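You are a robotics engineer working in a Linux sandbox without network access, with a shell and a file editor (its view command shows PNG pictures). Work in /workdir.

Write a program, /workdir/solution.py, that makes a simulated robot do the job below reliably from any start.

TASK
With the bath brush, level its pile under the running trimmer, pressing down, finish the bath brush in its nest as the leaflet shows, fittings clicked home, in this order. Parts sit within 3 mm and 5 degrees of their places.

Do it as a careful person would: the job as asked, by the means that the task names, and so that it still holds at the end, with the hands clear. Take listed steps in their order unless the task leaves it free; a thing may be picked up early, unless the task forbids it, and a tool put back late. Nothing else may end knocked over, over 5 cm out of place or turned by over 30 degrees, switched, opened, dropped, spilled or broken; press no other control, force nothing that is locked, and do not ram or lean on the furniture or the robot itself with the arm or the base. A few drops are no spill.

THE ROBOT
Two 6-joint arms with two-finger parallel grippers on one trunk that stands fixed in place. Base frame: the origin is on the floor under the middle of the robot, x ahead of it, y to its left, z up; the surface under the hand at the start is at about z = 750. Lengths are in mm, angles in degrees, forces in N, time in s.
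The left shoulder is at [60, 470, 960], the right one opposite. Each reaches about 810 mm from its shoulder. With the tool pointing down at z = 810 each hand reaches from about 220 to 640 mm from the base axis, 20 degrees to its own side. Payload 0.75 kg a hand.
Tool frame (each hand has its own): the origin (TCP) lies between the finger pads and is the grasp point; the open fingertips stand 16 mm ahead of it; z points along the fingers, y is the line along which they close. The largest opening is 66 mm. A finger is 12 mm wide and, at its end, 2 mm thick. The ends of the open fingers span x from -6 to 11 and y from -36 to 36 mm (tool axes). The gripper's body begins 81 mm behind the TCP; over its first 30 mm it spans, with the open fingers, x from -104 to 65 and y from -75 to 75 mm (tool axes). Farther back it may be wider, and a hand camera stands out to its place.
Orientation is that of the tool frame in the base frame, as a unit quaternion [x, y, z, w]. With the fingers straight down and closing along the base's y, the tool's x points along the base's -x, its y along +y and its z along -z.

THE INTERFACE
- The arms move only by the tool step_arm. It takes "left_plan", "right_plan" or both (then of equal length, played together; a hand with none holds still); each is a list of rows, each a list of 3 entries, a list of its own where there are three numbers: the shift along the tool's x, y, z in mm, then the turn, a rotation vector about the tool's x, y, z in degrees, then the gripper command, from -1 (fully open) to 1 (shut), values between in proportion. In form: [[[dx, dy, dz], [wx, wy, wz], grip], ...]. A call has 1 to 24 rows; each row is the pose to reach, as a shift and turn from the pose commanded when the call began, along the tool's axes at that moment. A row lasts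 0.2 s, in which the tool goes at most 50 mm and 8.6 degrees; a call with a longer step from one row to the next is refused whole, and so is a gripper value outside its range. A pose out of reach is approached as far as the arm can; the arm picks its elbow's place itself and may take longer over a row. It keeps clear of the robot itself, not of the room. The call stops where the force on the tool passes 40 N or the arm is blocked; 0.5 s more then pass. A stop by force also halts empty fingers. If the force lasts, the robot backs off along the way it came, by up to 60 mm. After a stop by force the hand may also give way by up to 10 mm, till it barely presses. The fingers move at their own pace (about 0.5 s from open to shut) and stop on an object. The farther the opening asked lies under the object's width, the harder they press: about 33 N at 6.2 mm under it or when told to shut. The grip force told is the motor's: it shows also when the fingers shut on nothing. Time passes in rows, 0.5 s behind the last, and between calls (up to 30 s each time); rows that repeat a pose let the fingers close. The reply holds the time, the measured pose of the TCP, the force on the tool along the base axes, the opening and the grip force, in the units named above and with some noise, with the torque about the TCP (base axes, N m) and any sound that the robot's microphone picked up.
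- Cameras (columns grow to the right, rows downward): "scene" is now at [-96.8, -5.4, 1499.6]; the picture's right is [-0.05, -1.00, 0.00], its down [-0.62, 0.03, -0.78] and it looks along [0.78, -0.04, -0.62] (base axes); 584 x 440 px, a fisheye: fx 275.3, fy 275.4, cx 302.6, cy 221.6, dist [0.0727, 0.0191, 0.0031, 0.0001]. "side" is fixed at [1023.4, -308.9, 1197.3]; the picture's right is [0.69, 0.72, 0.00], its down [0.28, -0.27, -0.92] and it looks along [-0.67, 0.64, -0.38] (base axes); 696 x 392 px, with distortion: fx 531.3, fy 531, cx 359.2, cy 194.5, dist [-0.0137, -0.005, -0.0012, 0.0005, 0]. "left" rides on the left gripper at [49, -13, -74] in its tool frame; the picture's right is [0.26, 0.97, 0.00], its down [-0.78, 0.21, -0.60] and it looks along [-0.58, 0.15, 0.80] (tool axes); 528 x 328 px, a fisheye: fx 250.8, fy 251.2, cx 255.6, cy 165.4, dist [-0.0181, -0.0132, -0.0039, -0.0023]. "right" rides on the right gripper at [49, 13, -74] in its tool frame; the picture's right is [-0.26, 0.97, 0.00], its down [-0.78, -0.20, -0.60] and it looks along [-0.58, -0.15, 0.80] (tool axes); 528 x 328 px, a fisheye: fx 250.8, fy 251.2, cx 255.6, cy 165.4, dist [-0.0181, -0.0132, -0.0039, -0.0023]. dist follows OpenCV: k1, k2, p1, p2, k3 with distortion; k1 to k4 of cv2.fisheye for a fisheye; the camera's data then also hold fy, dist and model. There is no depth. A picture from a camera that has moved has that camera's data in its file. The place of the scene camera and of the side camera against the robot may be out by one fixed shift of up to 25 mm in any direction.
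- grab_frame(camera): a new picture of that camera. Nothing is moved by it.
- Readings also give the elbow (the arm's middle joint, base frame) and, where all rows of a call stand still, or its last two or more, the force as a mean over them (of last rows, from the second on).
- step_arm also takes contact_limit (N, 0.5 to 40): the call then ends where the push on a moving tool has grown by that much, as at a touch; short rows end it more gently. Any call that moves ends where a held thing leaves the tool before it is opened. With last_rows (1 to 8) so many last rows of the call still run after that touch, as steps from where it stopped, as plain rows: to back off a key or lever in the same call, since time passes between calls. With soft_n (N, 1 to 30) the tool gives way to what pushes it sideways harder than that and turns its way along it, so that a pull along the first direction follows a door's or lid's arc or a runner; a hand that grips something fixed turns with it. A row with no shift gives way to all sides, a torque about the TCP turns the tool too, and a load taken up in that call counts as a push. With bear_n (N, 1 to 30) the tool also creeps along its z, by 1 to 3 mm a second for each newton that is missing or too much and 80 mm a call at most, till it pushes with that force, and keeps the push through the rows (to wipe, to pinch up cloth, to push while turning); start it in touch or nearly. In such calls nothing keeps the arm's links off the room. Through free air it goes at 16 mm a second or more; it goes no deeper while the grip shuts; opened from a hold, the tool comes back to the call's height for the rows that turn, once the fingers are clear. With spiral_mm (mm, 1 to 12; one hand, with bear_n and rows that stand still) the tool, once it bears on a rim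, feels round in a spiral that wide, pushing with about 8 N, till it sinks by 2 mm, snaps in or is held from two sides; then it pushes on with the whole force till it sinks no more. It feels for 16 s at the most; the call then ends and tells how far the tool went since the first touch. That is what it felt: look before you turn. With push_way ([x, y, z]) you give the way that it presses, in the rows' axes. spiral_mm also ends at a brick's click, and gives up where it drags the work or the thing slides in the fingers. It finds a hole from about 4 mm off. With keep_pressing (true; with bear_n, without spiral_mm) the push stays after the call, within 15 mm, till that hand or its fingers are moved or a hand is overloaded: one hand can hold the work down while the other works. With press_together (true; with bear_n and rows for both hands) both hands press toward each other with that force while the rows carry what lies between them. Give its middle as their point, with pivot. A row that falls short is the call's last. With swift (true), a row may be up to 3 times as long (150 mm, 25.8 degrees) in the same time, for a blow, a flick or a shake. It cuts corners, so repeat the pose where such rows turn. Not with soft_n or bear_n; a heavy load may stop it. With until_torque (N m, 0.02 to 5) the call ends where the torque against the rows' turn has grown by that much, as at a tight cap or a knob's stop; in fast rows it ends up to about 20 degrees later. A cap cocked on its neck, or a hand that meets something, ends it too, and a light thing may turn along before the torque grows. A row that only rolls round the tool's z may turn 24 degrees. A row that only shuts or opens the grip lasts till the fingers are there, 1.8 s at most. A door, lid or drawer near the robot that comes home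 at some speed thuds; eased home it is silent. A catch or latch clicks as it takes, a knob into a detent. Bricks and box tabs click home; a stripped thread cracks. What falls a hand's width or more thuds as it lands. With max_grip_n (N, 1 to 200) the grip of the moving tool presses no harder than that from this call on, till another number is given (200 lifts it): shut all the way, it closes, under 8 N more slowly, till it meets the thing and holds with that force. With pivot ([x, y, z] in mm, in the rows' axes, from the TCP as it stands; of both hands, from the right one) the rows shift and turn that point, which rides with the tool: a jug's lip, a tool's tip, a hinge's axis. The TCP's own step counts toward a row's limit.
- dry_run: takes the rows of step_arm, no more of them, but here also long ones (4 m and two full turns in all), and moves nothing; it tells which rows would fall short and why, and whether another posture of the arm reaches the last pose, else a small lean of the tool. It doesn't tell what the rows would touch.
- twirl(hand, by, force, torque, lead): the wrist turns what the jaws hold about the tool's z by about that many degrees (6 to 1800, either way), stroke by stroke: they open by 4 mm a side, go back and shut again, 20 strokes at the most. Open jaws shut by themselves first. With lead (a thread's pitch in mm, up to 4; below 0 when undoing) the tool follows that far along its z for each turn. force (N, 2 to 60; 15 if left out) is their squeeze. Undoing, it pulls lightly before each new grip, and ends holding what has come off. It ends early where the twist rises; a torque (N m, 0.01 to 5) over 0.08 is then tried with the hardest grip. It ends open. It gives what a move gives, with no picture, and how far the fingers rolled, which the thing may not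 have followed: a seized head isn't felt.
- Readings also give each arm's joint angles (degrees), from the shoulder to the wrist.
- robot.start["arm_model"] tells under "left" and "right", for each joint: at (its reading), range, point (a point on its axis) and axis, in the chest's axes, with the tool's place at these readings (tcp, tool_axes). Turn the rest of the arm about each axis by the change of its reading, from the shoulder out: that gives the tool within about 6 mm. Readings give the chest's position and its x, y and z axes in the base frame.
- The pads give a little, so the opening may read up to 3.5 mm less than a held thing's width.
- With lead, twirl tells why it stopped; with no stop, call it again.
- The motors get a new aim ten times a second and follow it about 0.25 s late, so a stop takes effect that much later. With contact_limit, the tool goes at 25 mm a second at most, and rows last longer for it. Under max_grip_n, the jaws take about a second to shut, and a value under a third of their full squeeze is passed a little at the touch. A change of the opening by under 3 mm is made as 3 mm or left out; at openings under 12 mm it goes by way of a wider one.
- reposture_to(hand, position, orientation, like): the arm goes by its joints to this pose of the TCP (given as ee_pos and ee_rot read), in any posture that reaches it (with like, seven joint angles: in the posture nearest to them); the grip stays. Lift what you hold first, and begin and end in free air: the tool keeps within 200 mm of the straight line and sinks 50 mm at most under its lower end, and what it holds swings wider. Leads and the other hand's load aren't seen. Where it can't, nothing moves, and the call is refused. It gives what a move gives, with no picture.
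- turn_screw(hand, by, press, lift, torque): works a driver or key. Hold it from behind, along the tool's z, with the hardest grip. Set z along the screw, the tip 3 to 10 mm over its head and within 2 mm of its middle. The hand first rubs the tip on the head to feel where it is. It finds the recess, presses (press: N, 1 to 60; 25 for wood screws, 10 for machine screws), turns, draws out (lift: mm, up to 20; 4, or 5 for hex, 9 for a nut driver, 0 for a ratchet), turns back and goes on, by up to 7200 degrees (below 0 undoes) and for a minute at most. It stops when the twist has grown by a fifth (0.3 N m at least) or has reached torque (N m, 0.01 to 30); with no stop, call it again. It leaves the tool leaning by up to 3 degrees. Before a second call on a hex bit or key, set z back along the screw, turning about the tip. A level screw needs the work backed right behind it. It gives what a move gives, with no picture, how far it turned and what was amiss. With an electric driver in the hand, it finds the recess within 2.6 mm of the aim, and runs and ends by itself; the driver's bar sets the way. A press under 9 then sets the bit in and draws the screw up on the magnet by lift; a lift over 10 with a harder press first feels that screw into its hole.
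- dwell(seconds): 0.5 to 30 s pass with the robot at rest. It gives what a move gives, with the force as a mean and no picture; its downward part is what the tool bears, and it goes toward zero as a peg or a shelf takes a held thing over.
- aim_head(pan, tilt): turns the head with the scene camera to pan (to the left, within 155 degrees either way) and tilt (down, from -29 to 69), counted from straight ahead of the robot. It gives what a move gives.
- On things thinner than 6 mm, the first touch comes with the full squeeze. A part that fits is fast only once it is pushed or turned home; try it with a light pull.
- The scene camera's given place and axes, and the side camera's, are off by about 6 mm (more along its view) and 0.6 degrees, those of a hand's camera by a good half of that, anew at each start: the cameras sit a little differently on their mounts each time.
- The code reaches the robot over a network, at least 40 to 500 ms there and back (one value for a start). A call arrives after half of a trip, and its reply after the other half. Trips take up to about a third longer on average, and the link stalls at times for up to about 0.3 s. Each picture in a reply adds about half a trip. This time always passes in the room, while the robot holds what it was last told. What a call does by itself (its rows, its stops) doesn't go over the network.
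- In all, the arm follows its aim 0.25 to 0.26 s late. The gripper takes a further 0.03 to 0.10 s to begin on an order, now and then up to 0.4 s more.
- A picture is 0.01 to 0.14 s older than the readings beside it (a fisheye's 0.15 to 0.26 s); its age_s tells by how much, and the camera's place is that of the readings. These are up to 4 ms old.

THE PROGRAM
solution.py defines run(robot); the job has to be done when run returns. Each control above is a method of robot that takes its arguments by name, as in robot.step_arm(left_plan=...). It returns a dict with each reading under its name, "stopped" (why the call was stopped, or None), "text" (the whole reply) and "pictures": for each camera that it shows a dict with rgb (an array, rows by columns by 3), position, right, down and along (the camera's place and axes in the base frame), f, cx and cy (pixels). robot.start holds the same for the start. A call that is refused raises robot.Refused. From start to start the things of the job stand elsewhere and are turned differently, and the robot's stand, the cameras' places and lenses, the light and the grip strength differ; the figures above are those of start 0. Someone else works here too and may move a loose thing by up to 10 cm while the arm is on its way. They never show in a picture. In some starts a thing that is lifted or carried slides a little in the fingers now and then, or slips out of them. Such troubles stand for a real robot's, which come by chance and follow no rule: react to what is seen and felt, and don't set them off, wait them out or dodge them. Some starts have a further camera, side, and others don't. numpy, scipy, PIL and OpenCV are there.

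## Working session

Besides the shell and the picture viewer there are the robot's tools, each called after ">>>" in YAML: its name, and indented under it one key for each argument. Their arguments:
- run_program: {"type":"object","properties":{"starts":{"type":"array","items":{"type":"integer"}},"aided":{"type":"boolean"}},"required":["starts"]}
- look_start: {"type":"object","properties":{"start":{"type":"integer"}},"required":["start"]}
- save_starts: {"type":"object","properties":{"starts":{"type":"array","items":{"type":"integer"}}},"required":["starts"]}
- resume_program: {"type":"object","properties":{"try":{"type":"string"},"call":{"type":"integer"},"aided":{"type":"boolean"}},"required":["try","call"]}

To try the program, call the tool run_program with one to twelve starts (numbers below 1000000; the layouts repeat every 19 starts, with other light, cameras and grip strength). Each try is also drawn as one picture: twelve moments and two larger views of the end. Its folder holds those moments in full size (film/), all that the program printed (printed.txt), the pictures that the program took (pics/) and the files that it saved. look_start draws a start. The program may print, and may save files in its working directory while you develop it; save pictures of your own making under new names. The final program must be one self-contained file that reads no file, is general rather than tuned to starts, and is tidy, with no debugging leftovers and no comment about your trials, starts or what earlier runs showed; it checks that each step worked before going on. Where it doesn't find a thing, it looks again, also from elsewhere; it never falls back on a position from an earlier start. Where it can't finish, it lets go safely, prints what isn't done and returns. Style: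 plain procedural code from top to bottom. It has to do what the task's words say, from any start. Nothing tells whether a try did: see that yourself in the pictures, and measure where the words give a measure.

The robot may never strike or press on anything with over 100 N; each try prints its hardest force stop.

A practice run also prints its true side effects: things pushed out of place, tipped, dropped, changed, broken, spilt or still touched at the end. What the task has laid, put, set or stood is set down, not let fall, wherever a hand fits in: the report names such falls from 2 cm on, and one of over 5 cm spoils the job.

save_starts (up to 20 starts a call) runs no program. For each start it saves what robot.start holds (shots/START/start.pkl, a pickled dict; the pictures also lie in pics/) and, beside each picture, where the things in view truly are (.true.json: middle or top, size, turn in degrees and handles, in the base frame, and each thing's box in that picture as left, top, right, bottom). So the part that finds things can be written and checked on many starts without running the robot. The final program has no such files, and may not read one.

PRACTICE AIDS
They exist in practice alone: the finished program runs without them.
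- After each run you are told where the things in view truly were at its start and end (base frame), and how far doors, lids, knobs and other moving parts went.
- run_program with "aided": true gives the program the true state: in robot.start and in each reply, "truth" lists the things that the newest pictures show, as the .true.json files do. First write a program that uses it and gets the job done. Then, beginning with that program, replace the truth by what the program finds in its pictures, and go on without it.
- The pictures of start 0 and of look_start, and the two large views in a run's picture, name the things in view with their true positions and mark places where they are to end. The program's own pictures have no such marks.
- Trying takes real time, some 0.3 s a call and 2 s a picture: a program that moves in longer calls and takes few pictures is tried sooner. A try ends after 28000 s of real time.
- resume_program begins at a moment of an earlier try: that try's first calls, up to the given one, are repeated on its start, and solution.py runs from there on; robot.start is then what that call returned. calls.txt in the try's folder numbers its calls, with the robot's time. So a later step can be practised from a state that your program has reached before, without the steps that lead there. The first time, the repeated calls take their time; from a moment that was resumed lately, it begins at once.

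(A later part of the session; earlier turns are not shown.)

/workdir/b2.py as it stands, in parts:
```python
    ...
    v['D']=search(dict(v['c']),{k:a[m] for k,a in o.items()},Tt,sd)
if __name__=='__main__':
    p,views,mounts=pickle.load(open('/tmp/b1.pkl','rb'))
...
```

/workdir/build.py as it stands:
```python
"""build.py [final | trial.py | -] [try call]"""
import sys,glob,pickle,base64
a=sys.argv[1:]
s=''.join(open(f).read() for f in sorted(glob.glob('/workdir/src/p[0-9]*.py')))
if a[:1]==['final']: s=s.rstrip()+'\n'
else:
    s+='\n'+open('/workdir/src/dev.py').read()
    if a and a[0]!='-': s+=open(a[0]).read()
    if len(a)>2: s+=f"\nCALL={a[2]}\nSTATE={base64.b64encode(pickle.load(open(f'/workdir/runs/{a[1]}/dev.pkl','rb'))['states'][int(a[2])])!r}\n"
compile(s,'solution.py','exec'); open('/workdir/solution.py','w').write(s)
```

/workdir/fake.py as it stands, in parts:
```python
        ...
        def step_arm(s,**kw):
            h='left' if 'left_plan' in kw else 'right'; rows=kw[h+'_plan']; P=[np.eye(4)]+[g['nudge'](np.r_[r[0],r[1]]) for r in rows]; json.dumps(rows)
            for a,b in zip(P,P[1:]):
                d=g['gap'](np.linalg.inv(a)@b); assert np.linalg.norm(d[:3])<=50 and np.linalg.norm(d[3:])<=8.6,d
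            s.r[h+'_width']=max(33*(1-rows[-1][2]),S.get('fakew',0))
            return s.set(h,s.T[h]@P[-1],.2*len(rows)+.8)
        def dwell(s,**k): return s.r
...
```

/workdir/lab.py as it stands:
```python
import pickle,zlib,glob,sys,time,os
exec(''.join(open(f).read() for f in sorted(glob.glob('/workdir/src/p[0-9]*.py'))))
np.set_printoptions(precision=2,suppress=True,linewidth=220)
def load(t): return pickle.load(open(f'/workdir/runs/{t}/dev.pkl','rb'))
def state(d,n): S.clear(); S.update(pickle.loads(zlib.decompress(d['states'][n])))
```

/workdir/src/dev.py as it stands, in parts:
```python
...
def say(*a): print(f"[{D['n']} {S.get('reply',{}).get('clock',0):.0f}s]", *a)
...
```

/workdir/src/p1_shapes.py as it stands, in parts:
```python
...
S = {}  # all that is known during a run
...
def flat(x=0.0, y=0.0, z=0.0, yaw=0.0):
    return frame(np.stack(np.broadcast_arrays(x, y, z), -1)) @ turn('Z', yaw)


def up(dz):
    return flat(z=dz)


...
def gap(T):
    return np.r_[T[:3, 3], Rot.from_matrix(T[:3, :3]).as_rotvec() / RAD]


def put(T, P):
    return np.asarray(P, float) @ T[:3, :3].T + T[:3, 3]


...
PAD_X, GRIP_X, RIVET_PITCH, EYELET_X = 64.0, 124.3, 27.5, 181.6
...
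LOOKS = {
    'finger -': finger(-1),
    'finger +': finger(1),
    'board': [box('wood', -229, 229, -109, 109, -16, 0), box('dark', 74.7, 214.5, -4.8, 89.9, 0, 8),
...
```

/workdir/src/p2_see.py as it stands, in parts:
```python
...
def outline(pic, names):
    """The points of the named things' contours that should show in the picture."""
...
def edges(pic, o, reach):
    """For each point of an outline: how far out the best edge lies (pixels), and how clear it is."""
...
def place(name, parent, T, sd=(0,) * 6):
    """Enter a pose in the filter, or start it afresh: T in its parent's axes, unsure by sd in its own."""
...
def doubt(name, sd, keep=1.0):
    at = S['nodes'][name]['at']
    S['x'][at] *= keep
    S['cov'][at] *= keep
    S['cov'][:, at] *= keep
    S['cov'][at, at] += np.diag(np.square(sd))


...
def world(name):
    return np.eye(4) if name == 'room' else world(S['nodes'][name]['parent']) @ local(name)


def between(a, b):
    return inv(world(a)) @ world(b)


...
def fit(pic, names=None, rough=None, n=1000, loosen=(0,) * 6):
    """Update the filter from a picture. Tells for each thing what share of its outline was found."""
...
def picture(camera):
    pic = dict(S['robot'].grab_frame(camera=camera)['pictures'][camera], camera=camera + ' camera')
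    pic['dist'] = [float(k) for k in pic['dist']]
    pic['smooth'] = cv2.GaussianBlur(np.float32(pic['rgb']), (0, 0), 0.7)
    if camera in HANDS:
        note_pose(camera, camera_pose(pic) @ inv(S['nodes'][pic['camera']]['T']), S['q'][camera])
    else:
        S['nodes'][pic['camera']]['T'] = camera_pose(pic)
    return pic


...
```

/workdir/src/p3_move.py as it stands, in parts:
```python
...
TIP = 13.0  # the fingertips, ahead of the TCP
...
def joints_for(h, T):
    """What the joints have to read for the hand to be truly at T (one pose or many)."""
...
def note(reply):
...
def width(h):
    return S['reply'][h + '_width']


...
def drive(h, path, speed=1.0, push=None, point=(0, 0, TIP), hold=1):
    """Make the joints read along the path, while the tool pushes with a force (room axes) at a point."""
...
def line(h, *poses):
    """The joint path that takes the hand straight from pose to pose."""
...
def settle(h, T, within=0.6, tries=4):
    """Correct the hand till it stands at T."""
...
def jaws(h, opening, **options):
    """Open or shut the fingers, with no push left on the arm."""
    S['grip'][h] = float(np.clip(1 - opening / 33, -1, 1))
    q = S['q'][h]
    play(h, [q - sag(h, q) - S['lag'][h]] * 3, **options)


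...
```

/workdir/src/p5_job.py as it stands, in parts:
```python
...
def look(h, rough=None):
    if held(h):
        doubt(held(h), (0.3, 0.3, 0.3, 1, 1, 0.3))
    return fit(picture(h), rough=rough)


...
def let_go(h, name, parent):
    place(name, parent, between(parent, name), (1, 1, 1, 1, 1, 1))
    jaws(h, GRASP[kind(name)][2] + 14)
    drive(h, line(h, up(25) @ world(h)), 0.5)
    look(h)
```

View /tmp/m1.png

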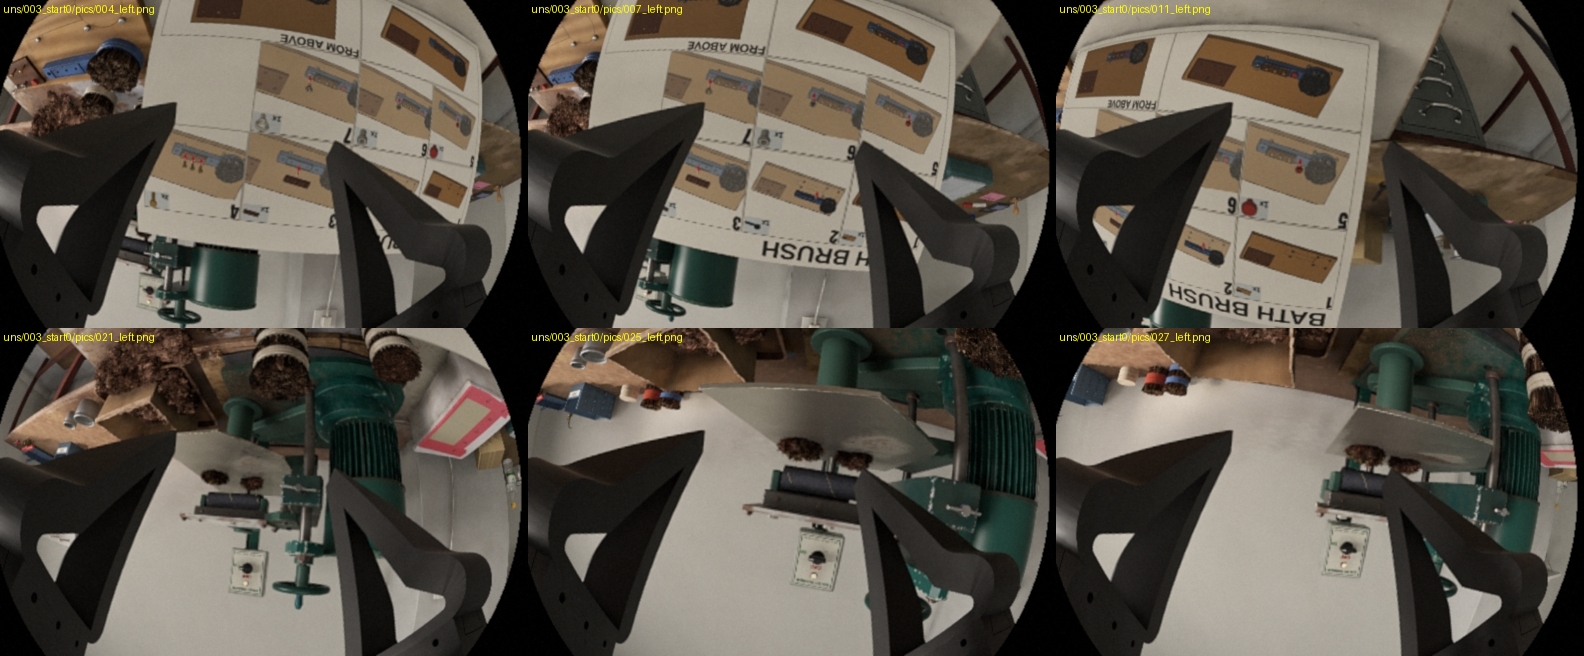

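View /workdir/runs/009_start9/film.png

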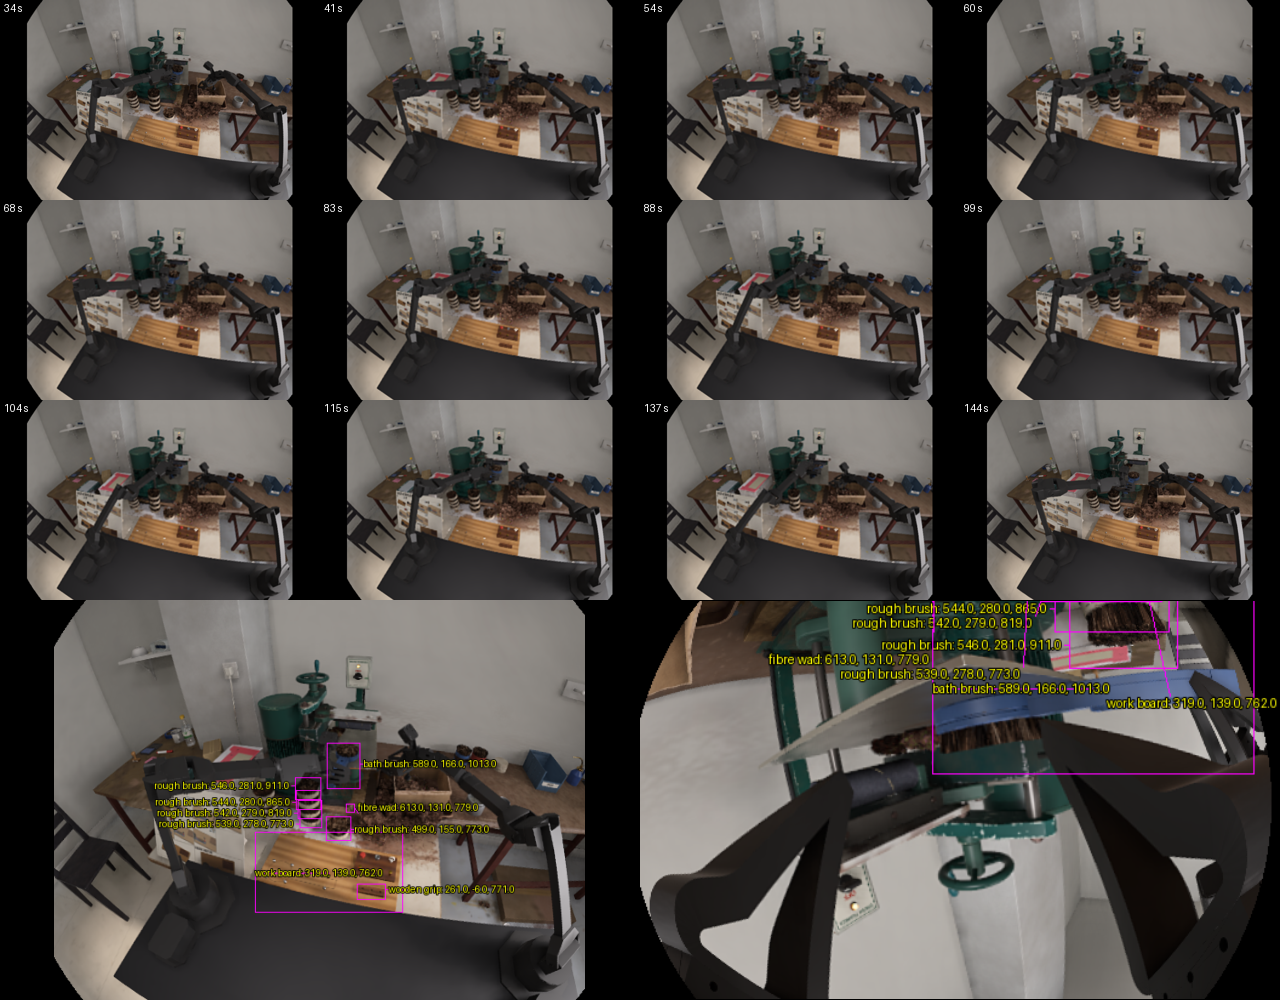

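```bash
cd /workdir && cat > x3.py <<'EOF'
def trial(robot):
    h='left'; name='rivet 1'; seat=flat(GRIP_X-RIVET_PITCH,0,29); T0=world(h)
    let_go(h,name,'brush'); say(name,gap(inv(seat)@between('brush',name)))
    jaws(h,0); look(h)
    def T(dz):
        X=world(h).copy(); X[:3,3]+=put(world(name),(0,0,27.6+dz))-put(X,(2.3,0,TIP)); return X
    drive(h,line(h,T(4)),.3); look(h); settle(h,T(3),1.5,2)
    tip=lambda: put(between('brush',h),(2.3,0,TIP))
    say('tip',tip())
    drive(h,line(h,T(0)),.1); say('tip',tip())
    q=joints_for(h,T(-1))
    for f in(4,8,12,16,20,24,28):
        drive(h,q,push=(0,0,-f)); say('tip',tip(),'sounds',[ (k,v) for k,v in S['reply'].items() if 'sound' in k or 'hear' in k])
    print(S['reply']['text'], list(S['reply']))
    drive(h,line(h,up(25)@world(h)),.3); jaws(h,30); doubt(name,(1,1,2,1,1,0)); look(h); say(name,gap(inv(seat)@between('brush',name)))
EOF
python build.py x3.py 012_start0 94 2>&1 | tail -3; python - <<'EOF'
import pickle
d=pickle.load(open('/workdir/runs/012_start0/dev.pkl','rb')); print(sorted(d['states'])[-5:])
EOF
```

```text
[90, 91, 92, 93, 94]
```

>>> resume_program:
  try: "012_start0"
  call: 94
  aided: true

```text
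start 0: the program ran to its end; ended at 137 s after 19 calls; force stops 1, the hardest at 43 N; side effects: none; picture: runs/013_start0/film.png
truly, at the start (base frame, mm): bath brush middle [465.0, 252.0, 789.0], turned -89.0 degrees; work board middle [414.0, 163.0, 762.0], turned -89.0 degrees; wooden grip middle [362.0, 18.0, 771.0], turned -89.0 degrees; brass rivet middle [431.0, 69.0, 780.0], turned -89.0 degrees; brass rivet middle [432.0, 19.0, 780.0], turned -89.0 degrees; brass rivet middle [432.0, -31.0, 780.0], turned -89.0 degrees; red thumb pad middle [486.0, 70.0, 776.0], turned -89.0 degrees; steel eyelet middle [487.0, 20.0, 777.0], turned -89.0 degrees; white hanging loop middle [487.0, -31.0, 784.0], turned -89.0 degrees; rough brush middle [646.0, 331.0, 911.0], turned 60.0 degrees; fibre wad middle [583.0, 38.0, 754.0]; rough brush middle [644.0, 330.0, 865.0], turned 10.0 degrees; fibre wad middle [593.0, 87.0, 754.0]; matted fibre clump middle [631.0, 11.0, 757.0], turned -90.0 degrees; rough brush middle [642.0, 329.0, 819.0], turned -40.0 degrees; fibre wad middle [643.0, -36.0, 756.0]
truly, at the end (base frame, mm): bath brush middle [357.0, 252.0, 789.0], turned -89.0 degrees; work board middle [414.0, 163.0, 762.0], turned -89.0 degrees; wooden grip middle [358.0, 205.0, 789.0], turned -89.0 degrees; brass rivet middle [358.0, 232.0, 786.0], turned -117.0 degrees; brass rivet middle [432.0, 19.0, 780.0], turned -89.0 degrees; brass rivet middle [432.0, -31.0, 780.0], turned -89.0 degrees; red thumb pad middle [486.0, 70.0, 776.0], turned -89.0 degrees; steel eyelet middle [487.0, 20.0, 777.0], turned -89.0 degrees; white hanging loop middle [487.0, -31.0, 784.0], turned -89.0 degrees; rough brush middle [598.0, 205.0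, 773.0], turned 0.0 degrees; fibre wad middle [593.0, 87.0, 754.0]; rough brush middle [642.0, 329.0, 819.0], turned -40.0 degrees; rough brush middle [644.0, 330.0, 865.0], turned 10.0 degrees; rough brush middle [639.0, 328.0, 773.0], turned -90.0 degrees; fibre wad middle [631.0, 128.0, 755.0]; fibre wad middle [583.0, 38.0, 754.0]
```

```bash
cd /workdir && cut -c1-260 runs/013_start0/printed.txt | grep -v '^ *$'
```

```text
[95 118s]    TEXT stopped in row 3 (left hand): the force on the tool passed its limit at 43 N (the readings are from after the stop); the commanded pose is now the measured one
[95 119s] jaws (26,) {} 25.7 0.4 moved [ 3.9 -2.6 -0.1]
[96 121s] drive l [370.9 230.3 823.2] miss [ 5.2 -2.   4. ] dq [-17 -35 -40  -8 -45 -18] F [-0.3  0.2 -5. ] w 25.7 q [ 36  19 109   6  51  52]
[97 121s] look l l-1.00 l+0.68 bd0.91 lt0.80 bh0.60 gp0.63 r10.76 pd1.00 
[97 121s] rivet 1 [  0.9   0.3 -21.9  -0.2  -0.8 -30.1]
[98 122s] jaws (0,) {} 0.0 26.3 moved [ 1.5 -1.3  0.4]
[99 122s] look l l-0.64 l+0.69 bd0.90 lt0.84 bh0.50 gp0.63 r10.86 pd1.00 
[100 124s] drive l [365.6 234.1 808.4] miss [2.4 0.1 2.6] dq [-25 -30 -14   6  -1   7] F [2.2 0.1 3.6] w 0.0 q [ 35  19 112   6  47  52]
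[101 124s] look l l-0.54 l+0.24 bd0.94 lt0.85 bh0.67 gp0.75 r10.68 pd0.88 
[102 126s] drive l [363.3 235.1 804.8] miss [ 0.3  1.  -0.2] dq [-14  -2   9  -1  -7 -13] F [2.  0.6 2.9] w 0.0 q [ 36  19 113   6  47  52]
[102 126s] tip [96.4  0.7 37.9]
[103 127s] drive l [363.2 232.4 801.5] miss [ 0.3 -1.7 -0.5] dq [ 13  11  -5  12 -33  26] F [ 2.8 -0.7  1.2] w 0.0 q [ 36  20 113   6  46  52]
[103 127s] tip [99.1  0.7 34.6]
[104 128s] drive l [361.5 234.2 800.2] miss [-1.4  0.2 -0.9] dq [13  7 10 -8  6  6] F [ 5.5 -5.8 -0.7] w 0.0 q [ 36  20 113   6  46  52] push [ 0  0 -4]
[104 128s] tip [97.2 -1.  33.2] sounds []
[105 129s] drive l [361.4 234.5 800.4] miss [-1.5  0.5 -0.7] dq [11  1 15 -9  8  4] F [-1.1 -0.5  0.3] w 0.0 q [ 36  20 113   6  46  52] push [ 0  0 -8]
[105 129s] tip [96.9 -1.1 33.4] sounds []
[106 130s] drive l [361.4 234.8 800.1] miss [-1.5  0.7 -1. ] dq [ 8 11  6 -9 24  1] F [-4.4  2.7  6.5] w 0.0 q [ 36  20 113   6  46  52] push [  0   0 -12]
[106 130s] tip [96.6 -1.1 33.1] sounds []
[107 131s] drive l [361.4 234.8 800.1] miss [-1.5  0.7 -1. ] dq [ 8 11  5 -9 25  1] F [-1.3  0.3  6.5] w 0.0 q [ 36  20 113   6  46  52] push [  0   0 -16]
[107 131s] tip [96.7 -1.1 33.1] sounds []
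[108 132s] drive l [361.3 235.1 799.8] miss [-1.6  1.  -1.3] dq [  1   9  18   3   8 -38] F [ 2.7 -4.1 11.7] w 0.0 q [ 36  20 113   6  46  52] push [  0   0 -20]
[108 132s] tip [96.4 -1.2 32.8] sounds []
[109 133s] drive l [361.1 235.4 799.7] miss [-1.8  1.3 -1.4] dq [  0  12  14   0  24 -37] F [-2.3  1.1 11. ] w 0.0 q [ 36  20 113   6  46  52] push [  0   0 -24]
[109 133s] tip [96.  -1.4 32.7] sounds []
[110 134s] drive l [361.1 235.4 799.6] miss [-1.8  1.4 -1.4] dq [ 21  15   9 -55  31  11] F [-0.8 -0.7 15.1] w 0.0 q [ 36  20 113   6  46  52] push [  0   0 -28]
[110 134s] tip [96.  -1.4 32.7] sounds []
clock: 134.2
left_ee_pos: [360.3, 234.9, 817.9]
left_ee_rot: [-0.174, 0.984, -0.032, -0.018]
left_ft_force: [-0.8, -0.7, 15.1]
left_moment: [-0.09, 0.01, -0.05]
left_width: 0.0
left_finger_force: 25.4
left_joint angles: [35.9, 19.8, 0.0, 113.2, 5.8, 45.8, 52.0]
left_elbow: [188.2, 377.0, 1221.8]
right_ee_pos: [114.5, -259.5, 1110.3]
right_ee_rot: [-0.386, 0.921, 0.044, 0.037]
right_ft_force: [0.6, 0.4, 0.4]
right_moment: [-0.02, 0.0, -0.03]
right_width: 66.1
right_finger_force: 0.0
right_joint angles: [75.8, -30.2, 0.0, 108.7, -0.3, 94.9, 30.1]
right_elbow: [36.1, -566.0, 1249.1]
left joints allow a turn about the tool's z of: [220.0, -120.0]
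chest position: [-0.3, -0.3, 960.1]
chest axes: [[1.0, 0.0, 0.0002], [0.0, 1.0, 0.0002], [-0.0002, -0.0002, 1.0]]
head pan, tilt: [11.9, 44.1]
stops so far: 1, the hardest at 43 N ['stopped', 'text', 'clock', 'left_ee_pos', 'left_ee_rot', 'left_ft_force', 'left_moment', 'left_width', 'left_finger_force', 'left_joint angles', 'left_elbow', 'right_ee_pos', 'right_ee_rot', 'right_ft_force', 'right_momen
[111 134s]    TEXT heard: snap
[111 136s] drive l [361.  234.9 825.1] miss [-0.1 -0.4  0.4] dq [-2 -2 -6 20  9 -8] F [ 0.  -0.2 -4.8] w 0.0 q [ 36  17 112   6  50  52]
[112 137s] jaws (30,) {} 30.1 0.2 moved [0.  0.1 0.2]
[113 137s] look l l-1.00 l+0.66 bd0.65 lt0.71 bh0.95 gp0.60 r10.81 pd1.00 
[113 137s] rivet 1 [  0.3  -0.6 -21.5   0.5  -0.6 -30.1]
```

```bash
cd /workdir && cat > x3.py <<'EOF'
def trial(robot):
    h='left'; name='rivet 1'; seat=flat(GRIP_X-RIVET_PITCH,0,29); T0=world(h)
    tip=lambda: put(between('brush',h),(2.3,0,TIP))
    for f in(4,8,12,16,20,24,28):
        way=(world(h)[:3,:3].T@(0,0,-1)).tolist()
        note(robot.step_arm(left_plan=[[[0,0,0],[0,0,0],1]]*8,bear_n=f,push_way=way)); r=S['reply']
        say(f,'tip',tip(),r['left_ft_force'],r.get('left_mean force'),r['stopped'],[t['centre'] for t in r['truth'] if 'rivet' in t['name']][:1])
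    note(robot.dwell(seconds=1)); say('tip',tip(),S['reply']['left_ft_force'])
    print([t for t in r['truth'] if 'rivet' in t['name']][:1])
    note(robot.step_arm(left_plan=[[[0,0,-k],[0,0,0],1] for k in range(1,11)])); say('tip',tip(),S['reply']['left_ft_force'])
    note(robot.step_arm(left_plan=[[[0,0,-k],[0,0,0],1] for k in range(1,11)])); say('tip',tip(),S['reply']['left_ft_force'])
EOF
python build.py x3.py 013_start0 103
```

```text
(no output)
```

>>> resume_program:
  try: "013_start0"
  call: 103
  aided: true

```text
start 0: the program ran to its end; ended at 150 s after 10 calls; force stops 1, the hardest at 43 N; side effects: bath rivet is still touched; picture: runs/014_start0/film.png
truly, at the start (base frame, mm): bath brush middle [465.0, 252.0, 789.0], turned -89.0 degrees; work board middle [414.0, 163.0, 762.0], turned -89.0 degrees; wooden grip middle [362.0, 18.0, 771.0], turned -89.0 degrees; brass rivet middle [431.0, 69.0, 780.0], turned -89.0 degrees; brass rivet middle [432.0, 19.0, 780.0], turned -89.0 degrees; brass rivet middle [432.0, -31.0, 780.0], turned -89.0 degrees; red thumb pad middle [486.0, 70.0, 776.0], turned -89.0 degrees; steel eyelet middle [487.0, 20.0, 777.0], turned -89.0 degrees; white hanging loop middle [487.0, -31.0, 784.0], turned -89.0 degrees; rough brush middle [646.0, 331.0, 911.0], turned 60.0 degrees; fibre wad middle [583.0, 38.0, 754.0]; rough brush middle [644.0, 330.0, 865.0], turned 10.0 degrees; fibre wad middle [593.0, 87.0, 754.0]; matted fibre clump middle [631.0, 11.0, 757.0], turned -90.0 degrees; rough brush middle [642.0, 329.0, 819.0], turned -40.0 degrees; fibre wad middle [643.0, -36.0, 756.0]
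truly, at the end (base frame, mm): bath brush middle [358.0, 250.0, 789.0], turned -90.0 degrees; work board middle [414.0, 163.0, 762.0], turned -89.0 degrees; wooden grip middle [359.0, 202.0, 789.0], turned -89.0 degrees; brass rivet middle [358.0, 230.0, 786.0], turned -116.0 degrees; brass rivet middle [432.0, 18.0, 780.0], turned -89.0 degrees; brass rivet middle [433.0, -32.0, 780.0], turned -89.0 degrees; red thumb pad middle [486.0, 69.0, 776.0], turned -89.0 degrees; steel eyelet middle [487.0, 19.0, 777.0], turned -89.0 degrees; white hanging loop middle [488.0, -31.0, 784.0], turned -89.0 degrees; rough brush middle [598.0, 205.0, 773.0], turned 0.0 degrees; fibre wad middle [593.0, 87.0, 754.0]; fibre wad middle [631.0, 128.0, 755.0]; rough brush middle [642.0, 329.0, 819.0], turned -40.0 degrees; rough brush middle [639.0, 328.0, 773.0], turned -90.0 degrees; fibre wad middle [583.0, 38.0, 754.0]; rough brush middle [644.0, 330.0, 865.0], turned 10.0 degrees
```

```bash
cd /workdir && cut -c1-300 runs/014_start0/printed.txt | grep -v '^ *$'
```

```text
[104 129s] 4 tip [101.5   2.5  33. ] [0.5, 0.2, 6.9] [0.83, 0.14, 6.15] None [[360.0, 230.0, 787.0]]
[105 132s] 8 tip [101.6   2.6  32.8] [-0.4, 1.2, 10.0] [-0.04, 0.99, 10.41] None [[360.0, 230.0, 787.0]]
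[106 134s] 12 tip [101.7   2.8  32.7] [1.2, 1.5, 13.1] [-0.26, 1.7, 13.97] None [[360.0, 230.0, 787.0]]
[107 136s] 16 tip [101.8   3.   32.5] [-0.9, 2.7, 16.2] [-1.14, 2.94, 17.4] None [[360.0, 230.0, 787.0]]
[108 136s]    TEXT heard: snap
[108 138s] 20 tip [102.2   3.2  31.5] [-3.0, 3.9, 22.5] [-2.77, 3.97, 21.31] None [[360.0, 229.0, 786.0]]
[109 140s] 24 tip [102.3   3.4  31.4] [-4.3, 4.7, 26.9] [-3.93, 5.1, 26.2] None [[360.0, 229.0, 786.0]]
[110 143s] 28 tip [102.5   3.6  31.4] [-6.5, 7.2, 31.7] [-5.49, 6.67, 30.42] None [[360.0, 229.0, 786.0]]
[111 144s] tip [102.6   3.6  31.3] [-7.0, 7.1, 31.6]
[{'name': 'brass rivet', 'centre': [360.0, 229.0, 786.0], 'size': [12.0, 12.0, 28.0], 'yaw': -116.0, 'tilt': 5, 'foot_top_z': [771.0, 801.0]}]
[112 147s] tip [102.2   3.1  31.7] [-1.4, 2.9, 12.7]
[113 150s] tip [99.3 -0.1 32.4] [5.2, -3.5, 0.2]
```

```bash
cd /workdir; ls runs/011_start0/pics | tr '\n' ' '; cat mont.py; python mont.py /tmp/m1.png 2 1.6 runs/011_start0/pics/027_left.png runs/011_start0/pics/035_left.png runs/011_start0/pics/045_left.png runs/011_start0/pics/047_left.png
```

```text
000_left.json 000_left.png 000_right.json 000_right.png 000_scene.json 000_scene.png 000_side.json 000_side.png 007_scene.json 007_scene.png 010_left.json 010_left.png 012_left.json 012_left.png 015_left.json 015_left.png 018_left.json 018_left.png 027_left.json 027_left.png 030_left.json 030_left.png 032_left.json 032_left.png 039_left.json 039_left.png 042_left.json 042_left.png 044_left.json 044_left.png 053_left.json 053_left.png 056_left.json 056_left.png 058_left.json 058_left.png 063_left.json 063_left.png 065_left.json 065_left.png 068_left.json 068_left.png 076_left.json 076_left.png 083_left.json 083_left.png 087_left.json 087_left.png import sys
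from PIL import Image, ImageDraw
# mont.py dst cols scale files...
d=sys.argv[1]; c=int(sys.argv[2]); k=float(sys.argv[3]); fs=sys.argv[4:]
ims=[Image.open(f).convert('RGB') for f in fs]
ims=[i.resize((int(i.width*k),int(i.height*k)),Image.LANCZOS) for i in ims]
w=max(i.width for i in ims); h=max(i.height for i in ims)
M=Image.new('RGB',(w*c,h*((len(ims)+c-1)//c)))
for n,i in enumerate(ims):
    ImageDraw.Draw(i).text((3,3),fs[n][-32:],fill=(255,255,0))
    M.paste(i,(n%c*w,n//c*h))
M.save(d)Traceback (most recent call last):
  File "/workdir/mont.py", line 5, in <module>
    ims=[Image.open(f).convert('RGB') for f in fs]
         ~~~~~~~~~~^^^
    fp = builtins.open(filename, "rb")
FileNotFoundError: [Errno 2] No such file or directory: 'runs/011_start0/pics/035_left.png'
```

View /tmp/m1.png

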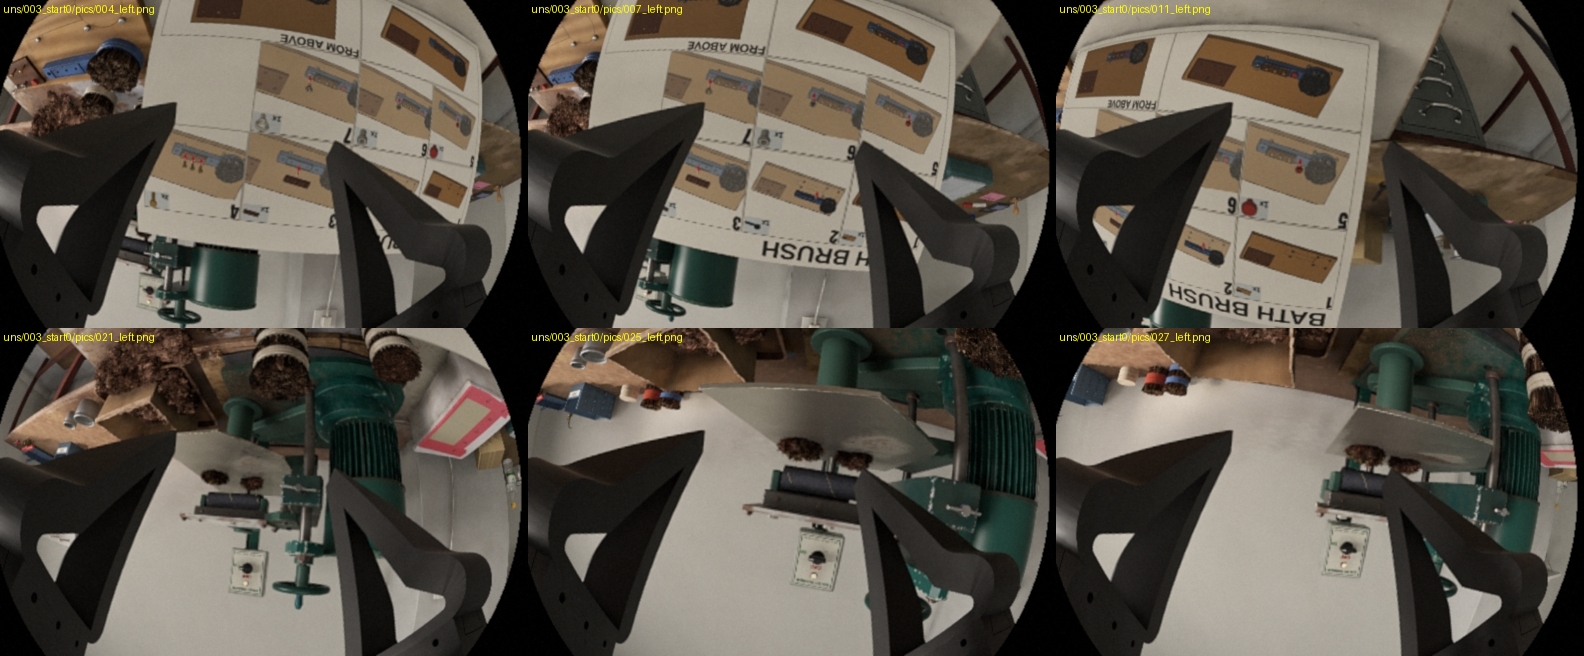

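```bash
cd /workdir && python mont.py /tmp/m2.png 2 1.5 runs/011_start0/pics/032_left.png runs/011_start0/pics/015_left.png runs/011_start0/pics/056_left.png runs/011_start0/pics/058_left.png
```

```text
(no output)
```

View /tmp/m2.png

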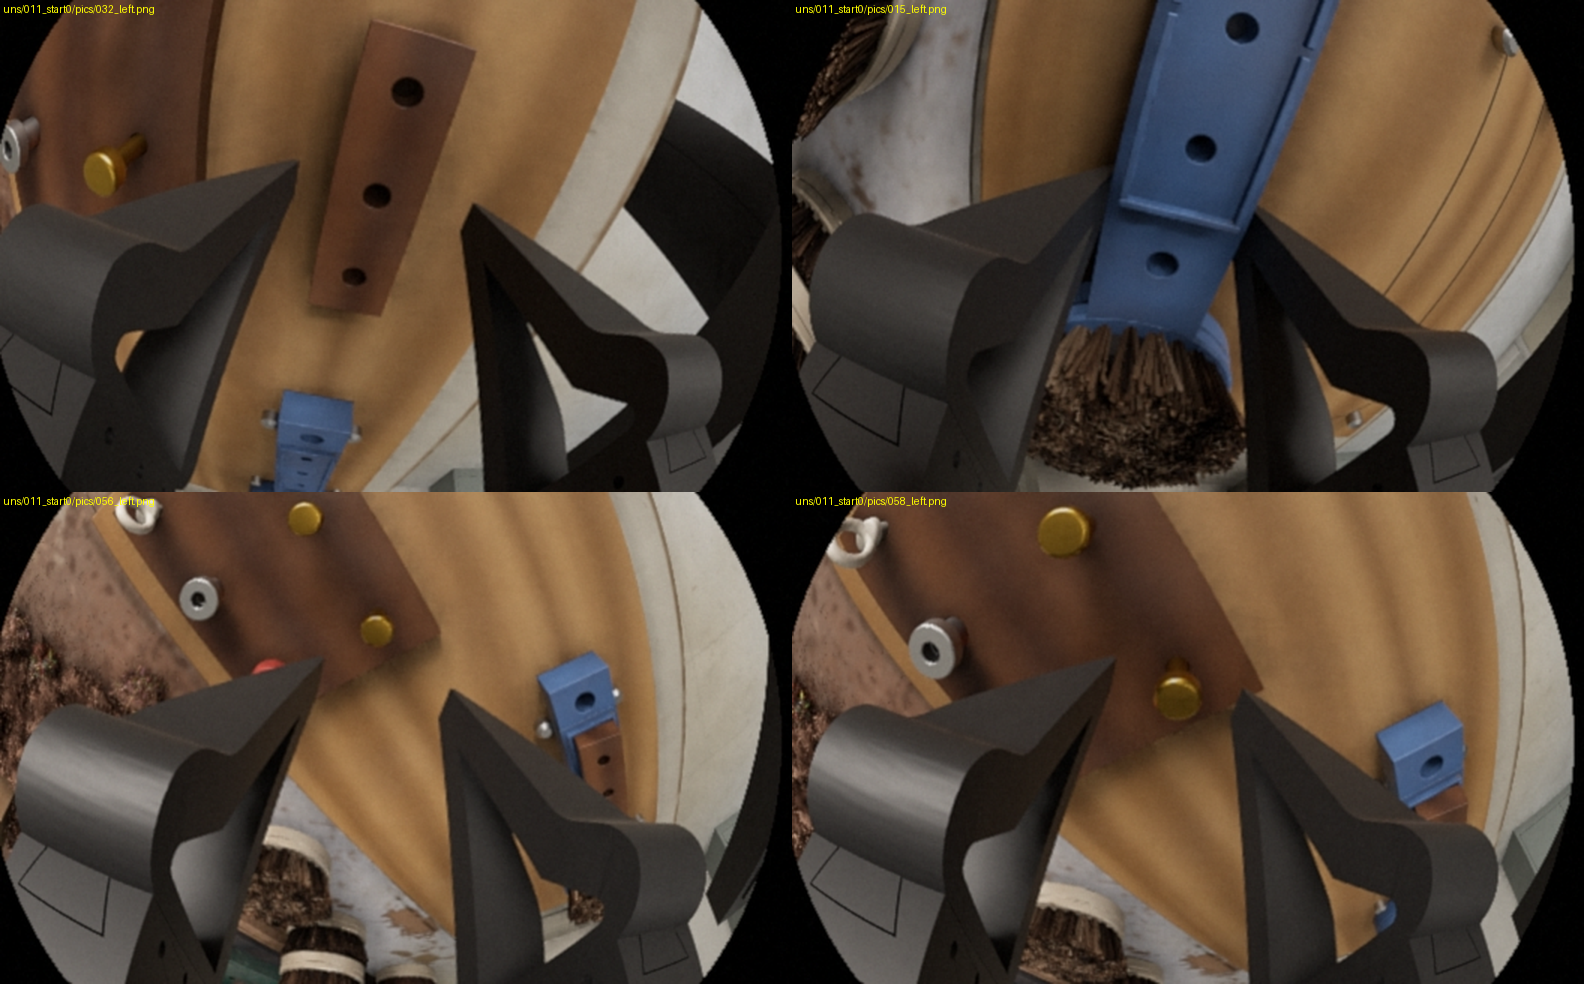

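```bash
cd /workdir && cat > off2.py <<'EOF'
exec(open('lab.py').read())
from PIL import Image
def over(pic,names,k=2):
    o = outline(pic, names); off, w = edges(pic, o, 2)
    im = cv2.resize(np.ascontiguousarray(pic['rgb']), None, fx=k, fy=k, interpolation=cv2.INTER_CUBIC)
    for i, p in enumerate(o['uv']):
        cv2.circle(im, tuple(np.round(((p + .5) * k - .5) * 8).astype(int)), 7, (0, 255, 0) if abs(off[i]) < 1.3 and w[i] > .3 else (255, 0, 255), -1, cv2.LINE_AA, 3)
    return im
class Rb:
    def __init__(s,p): s.p=p
    def grab_frame(s,camera): return dict(pictures={camera:s.p})
if __name__=='__main__':
  ims=[]
  for t in('011_start0','011_start15'):
    d=load(t)
    for n,k,kw,r in [l for l in d['log'] if l[1]=='grab_frame']:
        h=kw['camera']
        if h=='scene': continue
        state(d,n-1); S['robot']=Rb(d['pics'][n]); pic=picture(h)
        place(h+' camera',h,S['nodes'][h+' camera']['T'],(1.4, 1.4, 3.5, 0.3, 0.3, 0.3))
        F=[h+' finger -',h+' finger +']; sh=fit(pic,F,h)
        print(t,n,h,width(h),np.array(list(sh.values())),S['x'][S['nodes'][h+' camera']['at']],S['x'][S['nodes'][F[0]]['at']][1].round(2),S['x'][S['nodes'][F[1]]['at']][1].round(2))
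        if n in(8,10): ims.append(over(pic,F,1.5))
  Image.fromarray(np.vstack([np.hstack(ims[:2]),np.hstack(ims[2:4])])).save('/tmp/o1.png')
EOF
python off2.py
```

```text
011_start0 8 left 56.0 [0.77 1.  ] [ 0.26  1.26 -0.71  0.06  0.05 -0.12] 0.04 -0.08
011_start0 10 left 56.0 [0.92 0.98] [ 0.21  1.34 -0.92  0.09  0.05 -0.14] 0.05 -0.09
011_start0 13 left 33.7 [0.56 1.  ] [ 0.22  1.22  0.    0.08  0.08 -0.13] 0.04 -0.08
011_start0 15 left 33.7 [0.6 1. ] [ 0.21  1.21  0.01  0.08  0.08 -0.14] 0.04 -0.08
011_start0 23 left 47.5 [0.82 0.98] [ 0.23  1.25 -0.38  0.09  0.06 -0.14] 0.02 -0.06
011_start0 25 left 47.5 [0.78 0.93] [ 0.27  1.19 -0.4   0.07  0.03 -0.12] 0.02 -0.06
011_start0 27 left 47.5 [0.77 0.99] [ 0.25  1.16 -0.35  0.04  0.04 -0.12] 0.04 -0.08
011_start0 33 left 23.2 [0.58 1.  ] [ 0.27  1.02  0.96  0.06  0.07 -0.08] -0.02 -0.02
011_start0 35 left 23.2 [0.46 1.  ] [ 0.41  0.86  1.82  0.09  0.07 -0.06] -0.09 0.04
011_start0 37 left 23.2 [0.53 1.  ] [ 0.34  0.96  1.46  0.1   0.07 -0.08] -0.06 0.02
011_start0 45 left 38.3 [0.49 0.99] [ 0.26  1.15  0.07  0.07  0.1  -0.08] 0.01 -0.05
011_start0 47 left 34.4 [0.74 0.82] [ 0.26  1.4  -0.57  0.13  0.04 -0.14] 0.06 -0.1
011_start0 49 left 34.4 [0.66 0.89] [ 0.31  1.31 -0.49  0.1   0.01 -0.12] 0.07 -0.12
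011_start0 53 left 10.6 [0.26 0.82] [ 0.22  0.83  1.06 -0.02  0.07  0.09] -0.01 -0.02
011_start0 55 left 10.8 [0.92 0.61] [ 0.29  1.35  1.18  0.13  0.01 -0.04] 0.04 -0.09
011_start0 57 left 10.8 [0.92 0.6 ] [ 0.26  1.39  1.11  0.11  0.02 -0.01] 0.06 -0.1
011_start0 64 left 9.7 [0.83 0.57] [0.19 1.46 1.2  0.11 0.04 0.02] -0.01 -0.04
011_start0 70 left 9.0 [0.83 0.57] [ 0.28  1.33  1.3   0.08 -0.01 -0.05] 0.02 -0.07
011_start0 73 left 25.9 [0.88 0.66] [ 0.28  1.33  0.2   0.12  0.03 -0.11] 0.06 -0.1
011_start15 8 left 56.0 [0.77 0.95] [ 2.9   4.15 -4.61 -0.13  0.31 -0.08] 0.15 -0.44
011_start15 10 left 56.0 [0.9  0.87] [ 2.9   4.18 -4.58 -0.12  0.28 -0.13] 0.15 -0.44
011_start15 16 left 33.6 [0.84 0.68] [ 2.84  3.52 -1.44 -0.09  0.23 -0.19] 0.19 -0.47
011_start15 18 left 33.6 [0.8  0.56] [ 1.01  1.14  7.82 -0.01  0.1  -0.02] -0.32 0.21
011_start15 26 left 47.6 [0.99 0.71] [ 2.94  3.84 -3.21 -0.1   0.21 -0.21] 0.21 -0.5
011_start15 28 left 47.6 [0.99 0.91] [ 2.92  4.07 -3.7  -0.07  0.29 -0.12] 0.22 -0.51
011_start15 30 left 47.6 [0.97 0.95] [ 2.95  4.1  -3.92 -0.08  0.27 -0.12] 0.18 -0.47
011_start15 36 left 41.2 [0.97 0.98] [ 2.93  3.97 -3.05 -0.04  0.28 -0.12] 0.18 -0.48
011_start15 38 left 23.2 [0.88 0.55] [ 1.34  1.08  8.87  0.02  0.09 -0.01] -0.51 0.37
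011_start15 40 left 23.2 [0.83 0.47] [ 1.35  1.08  8.84  0.01  0.08 -0.  ] -0.51 0.37
011_start15 51 left 38.0 [1.  0.8] [ 2.96  3.78 -2.33 -0.04  0.21 -0.19] 0.2 -0.49
011_start15 53 left 34.0 [0.82 0.86] [ 4.05  2.11  3.69 -0.09  0.2   0.2 ] -0.17 -0.19
011_start15 55 left 34.0 [0.87 0.94] [ 2.82  3.79 -2.18 -0.03  0.31 -0.13] 0.21 -0.49
011_start15 58 left 10.0 [0.84 0.93] [ 3.03  2.44  3.99  0.    0.22 -0.05] -0.2 -0.09
011_start15 60 left 10.0 [0.88 0.74] [ 3.11  2.49  4.16  0.05  0.21 -0.06] -0.21 -0.09
011_start15 62 left 10.0 [0.9  0.75] [ 3.13  2.45  4.17  0.04  0.2  -0.08] -0.22 -0.07
011_start15 71 left 10.0 [0.85 0.79] [ 3.1   2.46  4.24  0.04  0.22 -0.04] -0.23 -0.06
011_start15 77 left 9.2 [0.87 0.78] [ 3.09  2.49  4.07  0.03  0.21 -0.05] -0.21 -0.09
011_start15 80 left 26.4 [0.85 0.68] [ 3.79  2.19  3.33 -0.11  0.21  0.09] -0.14 -0.2
```

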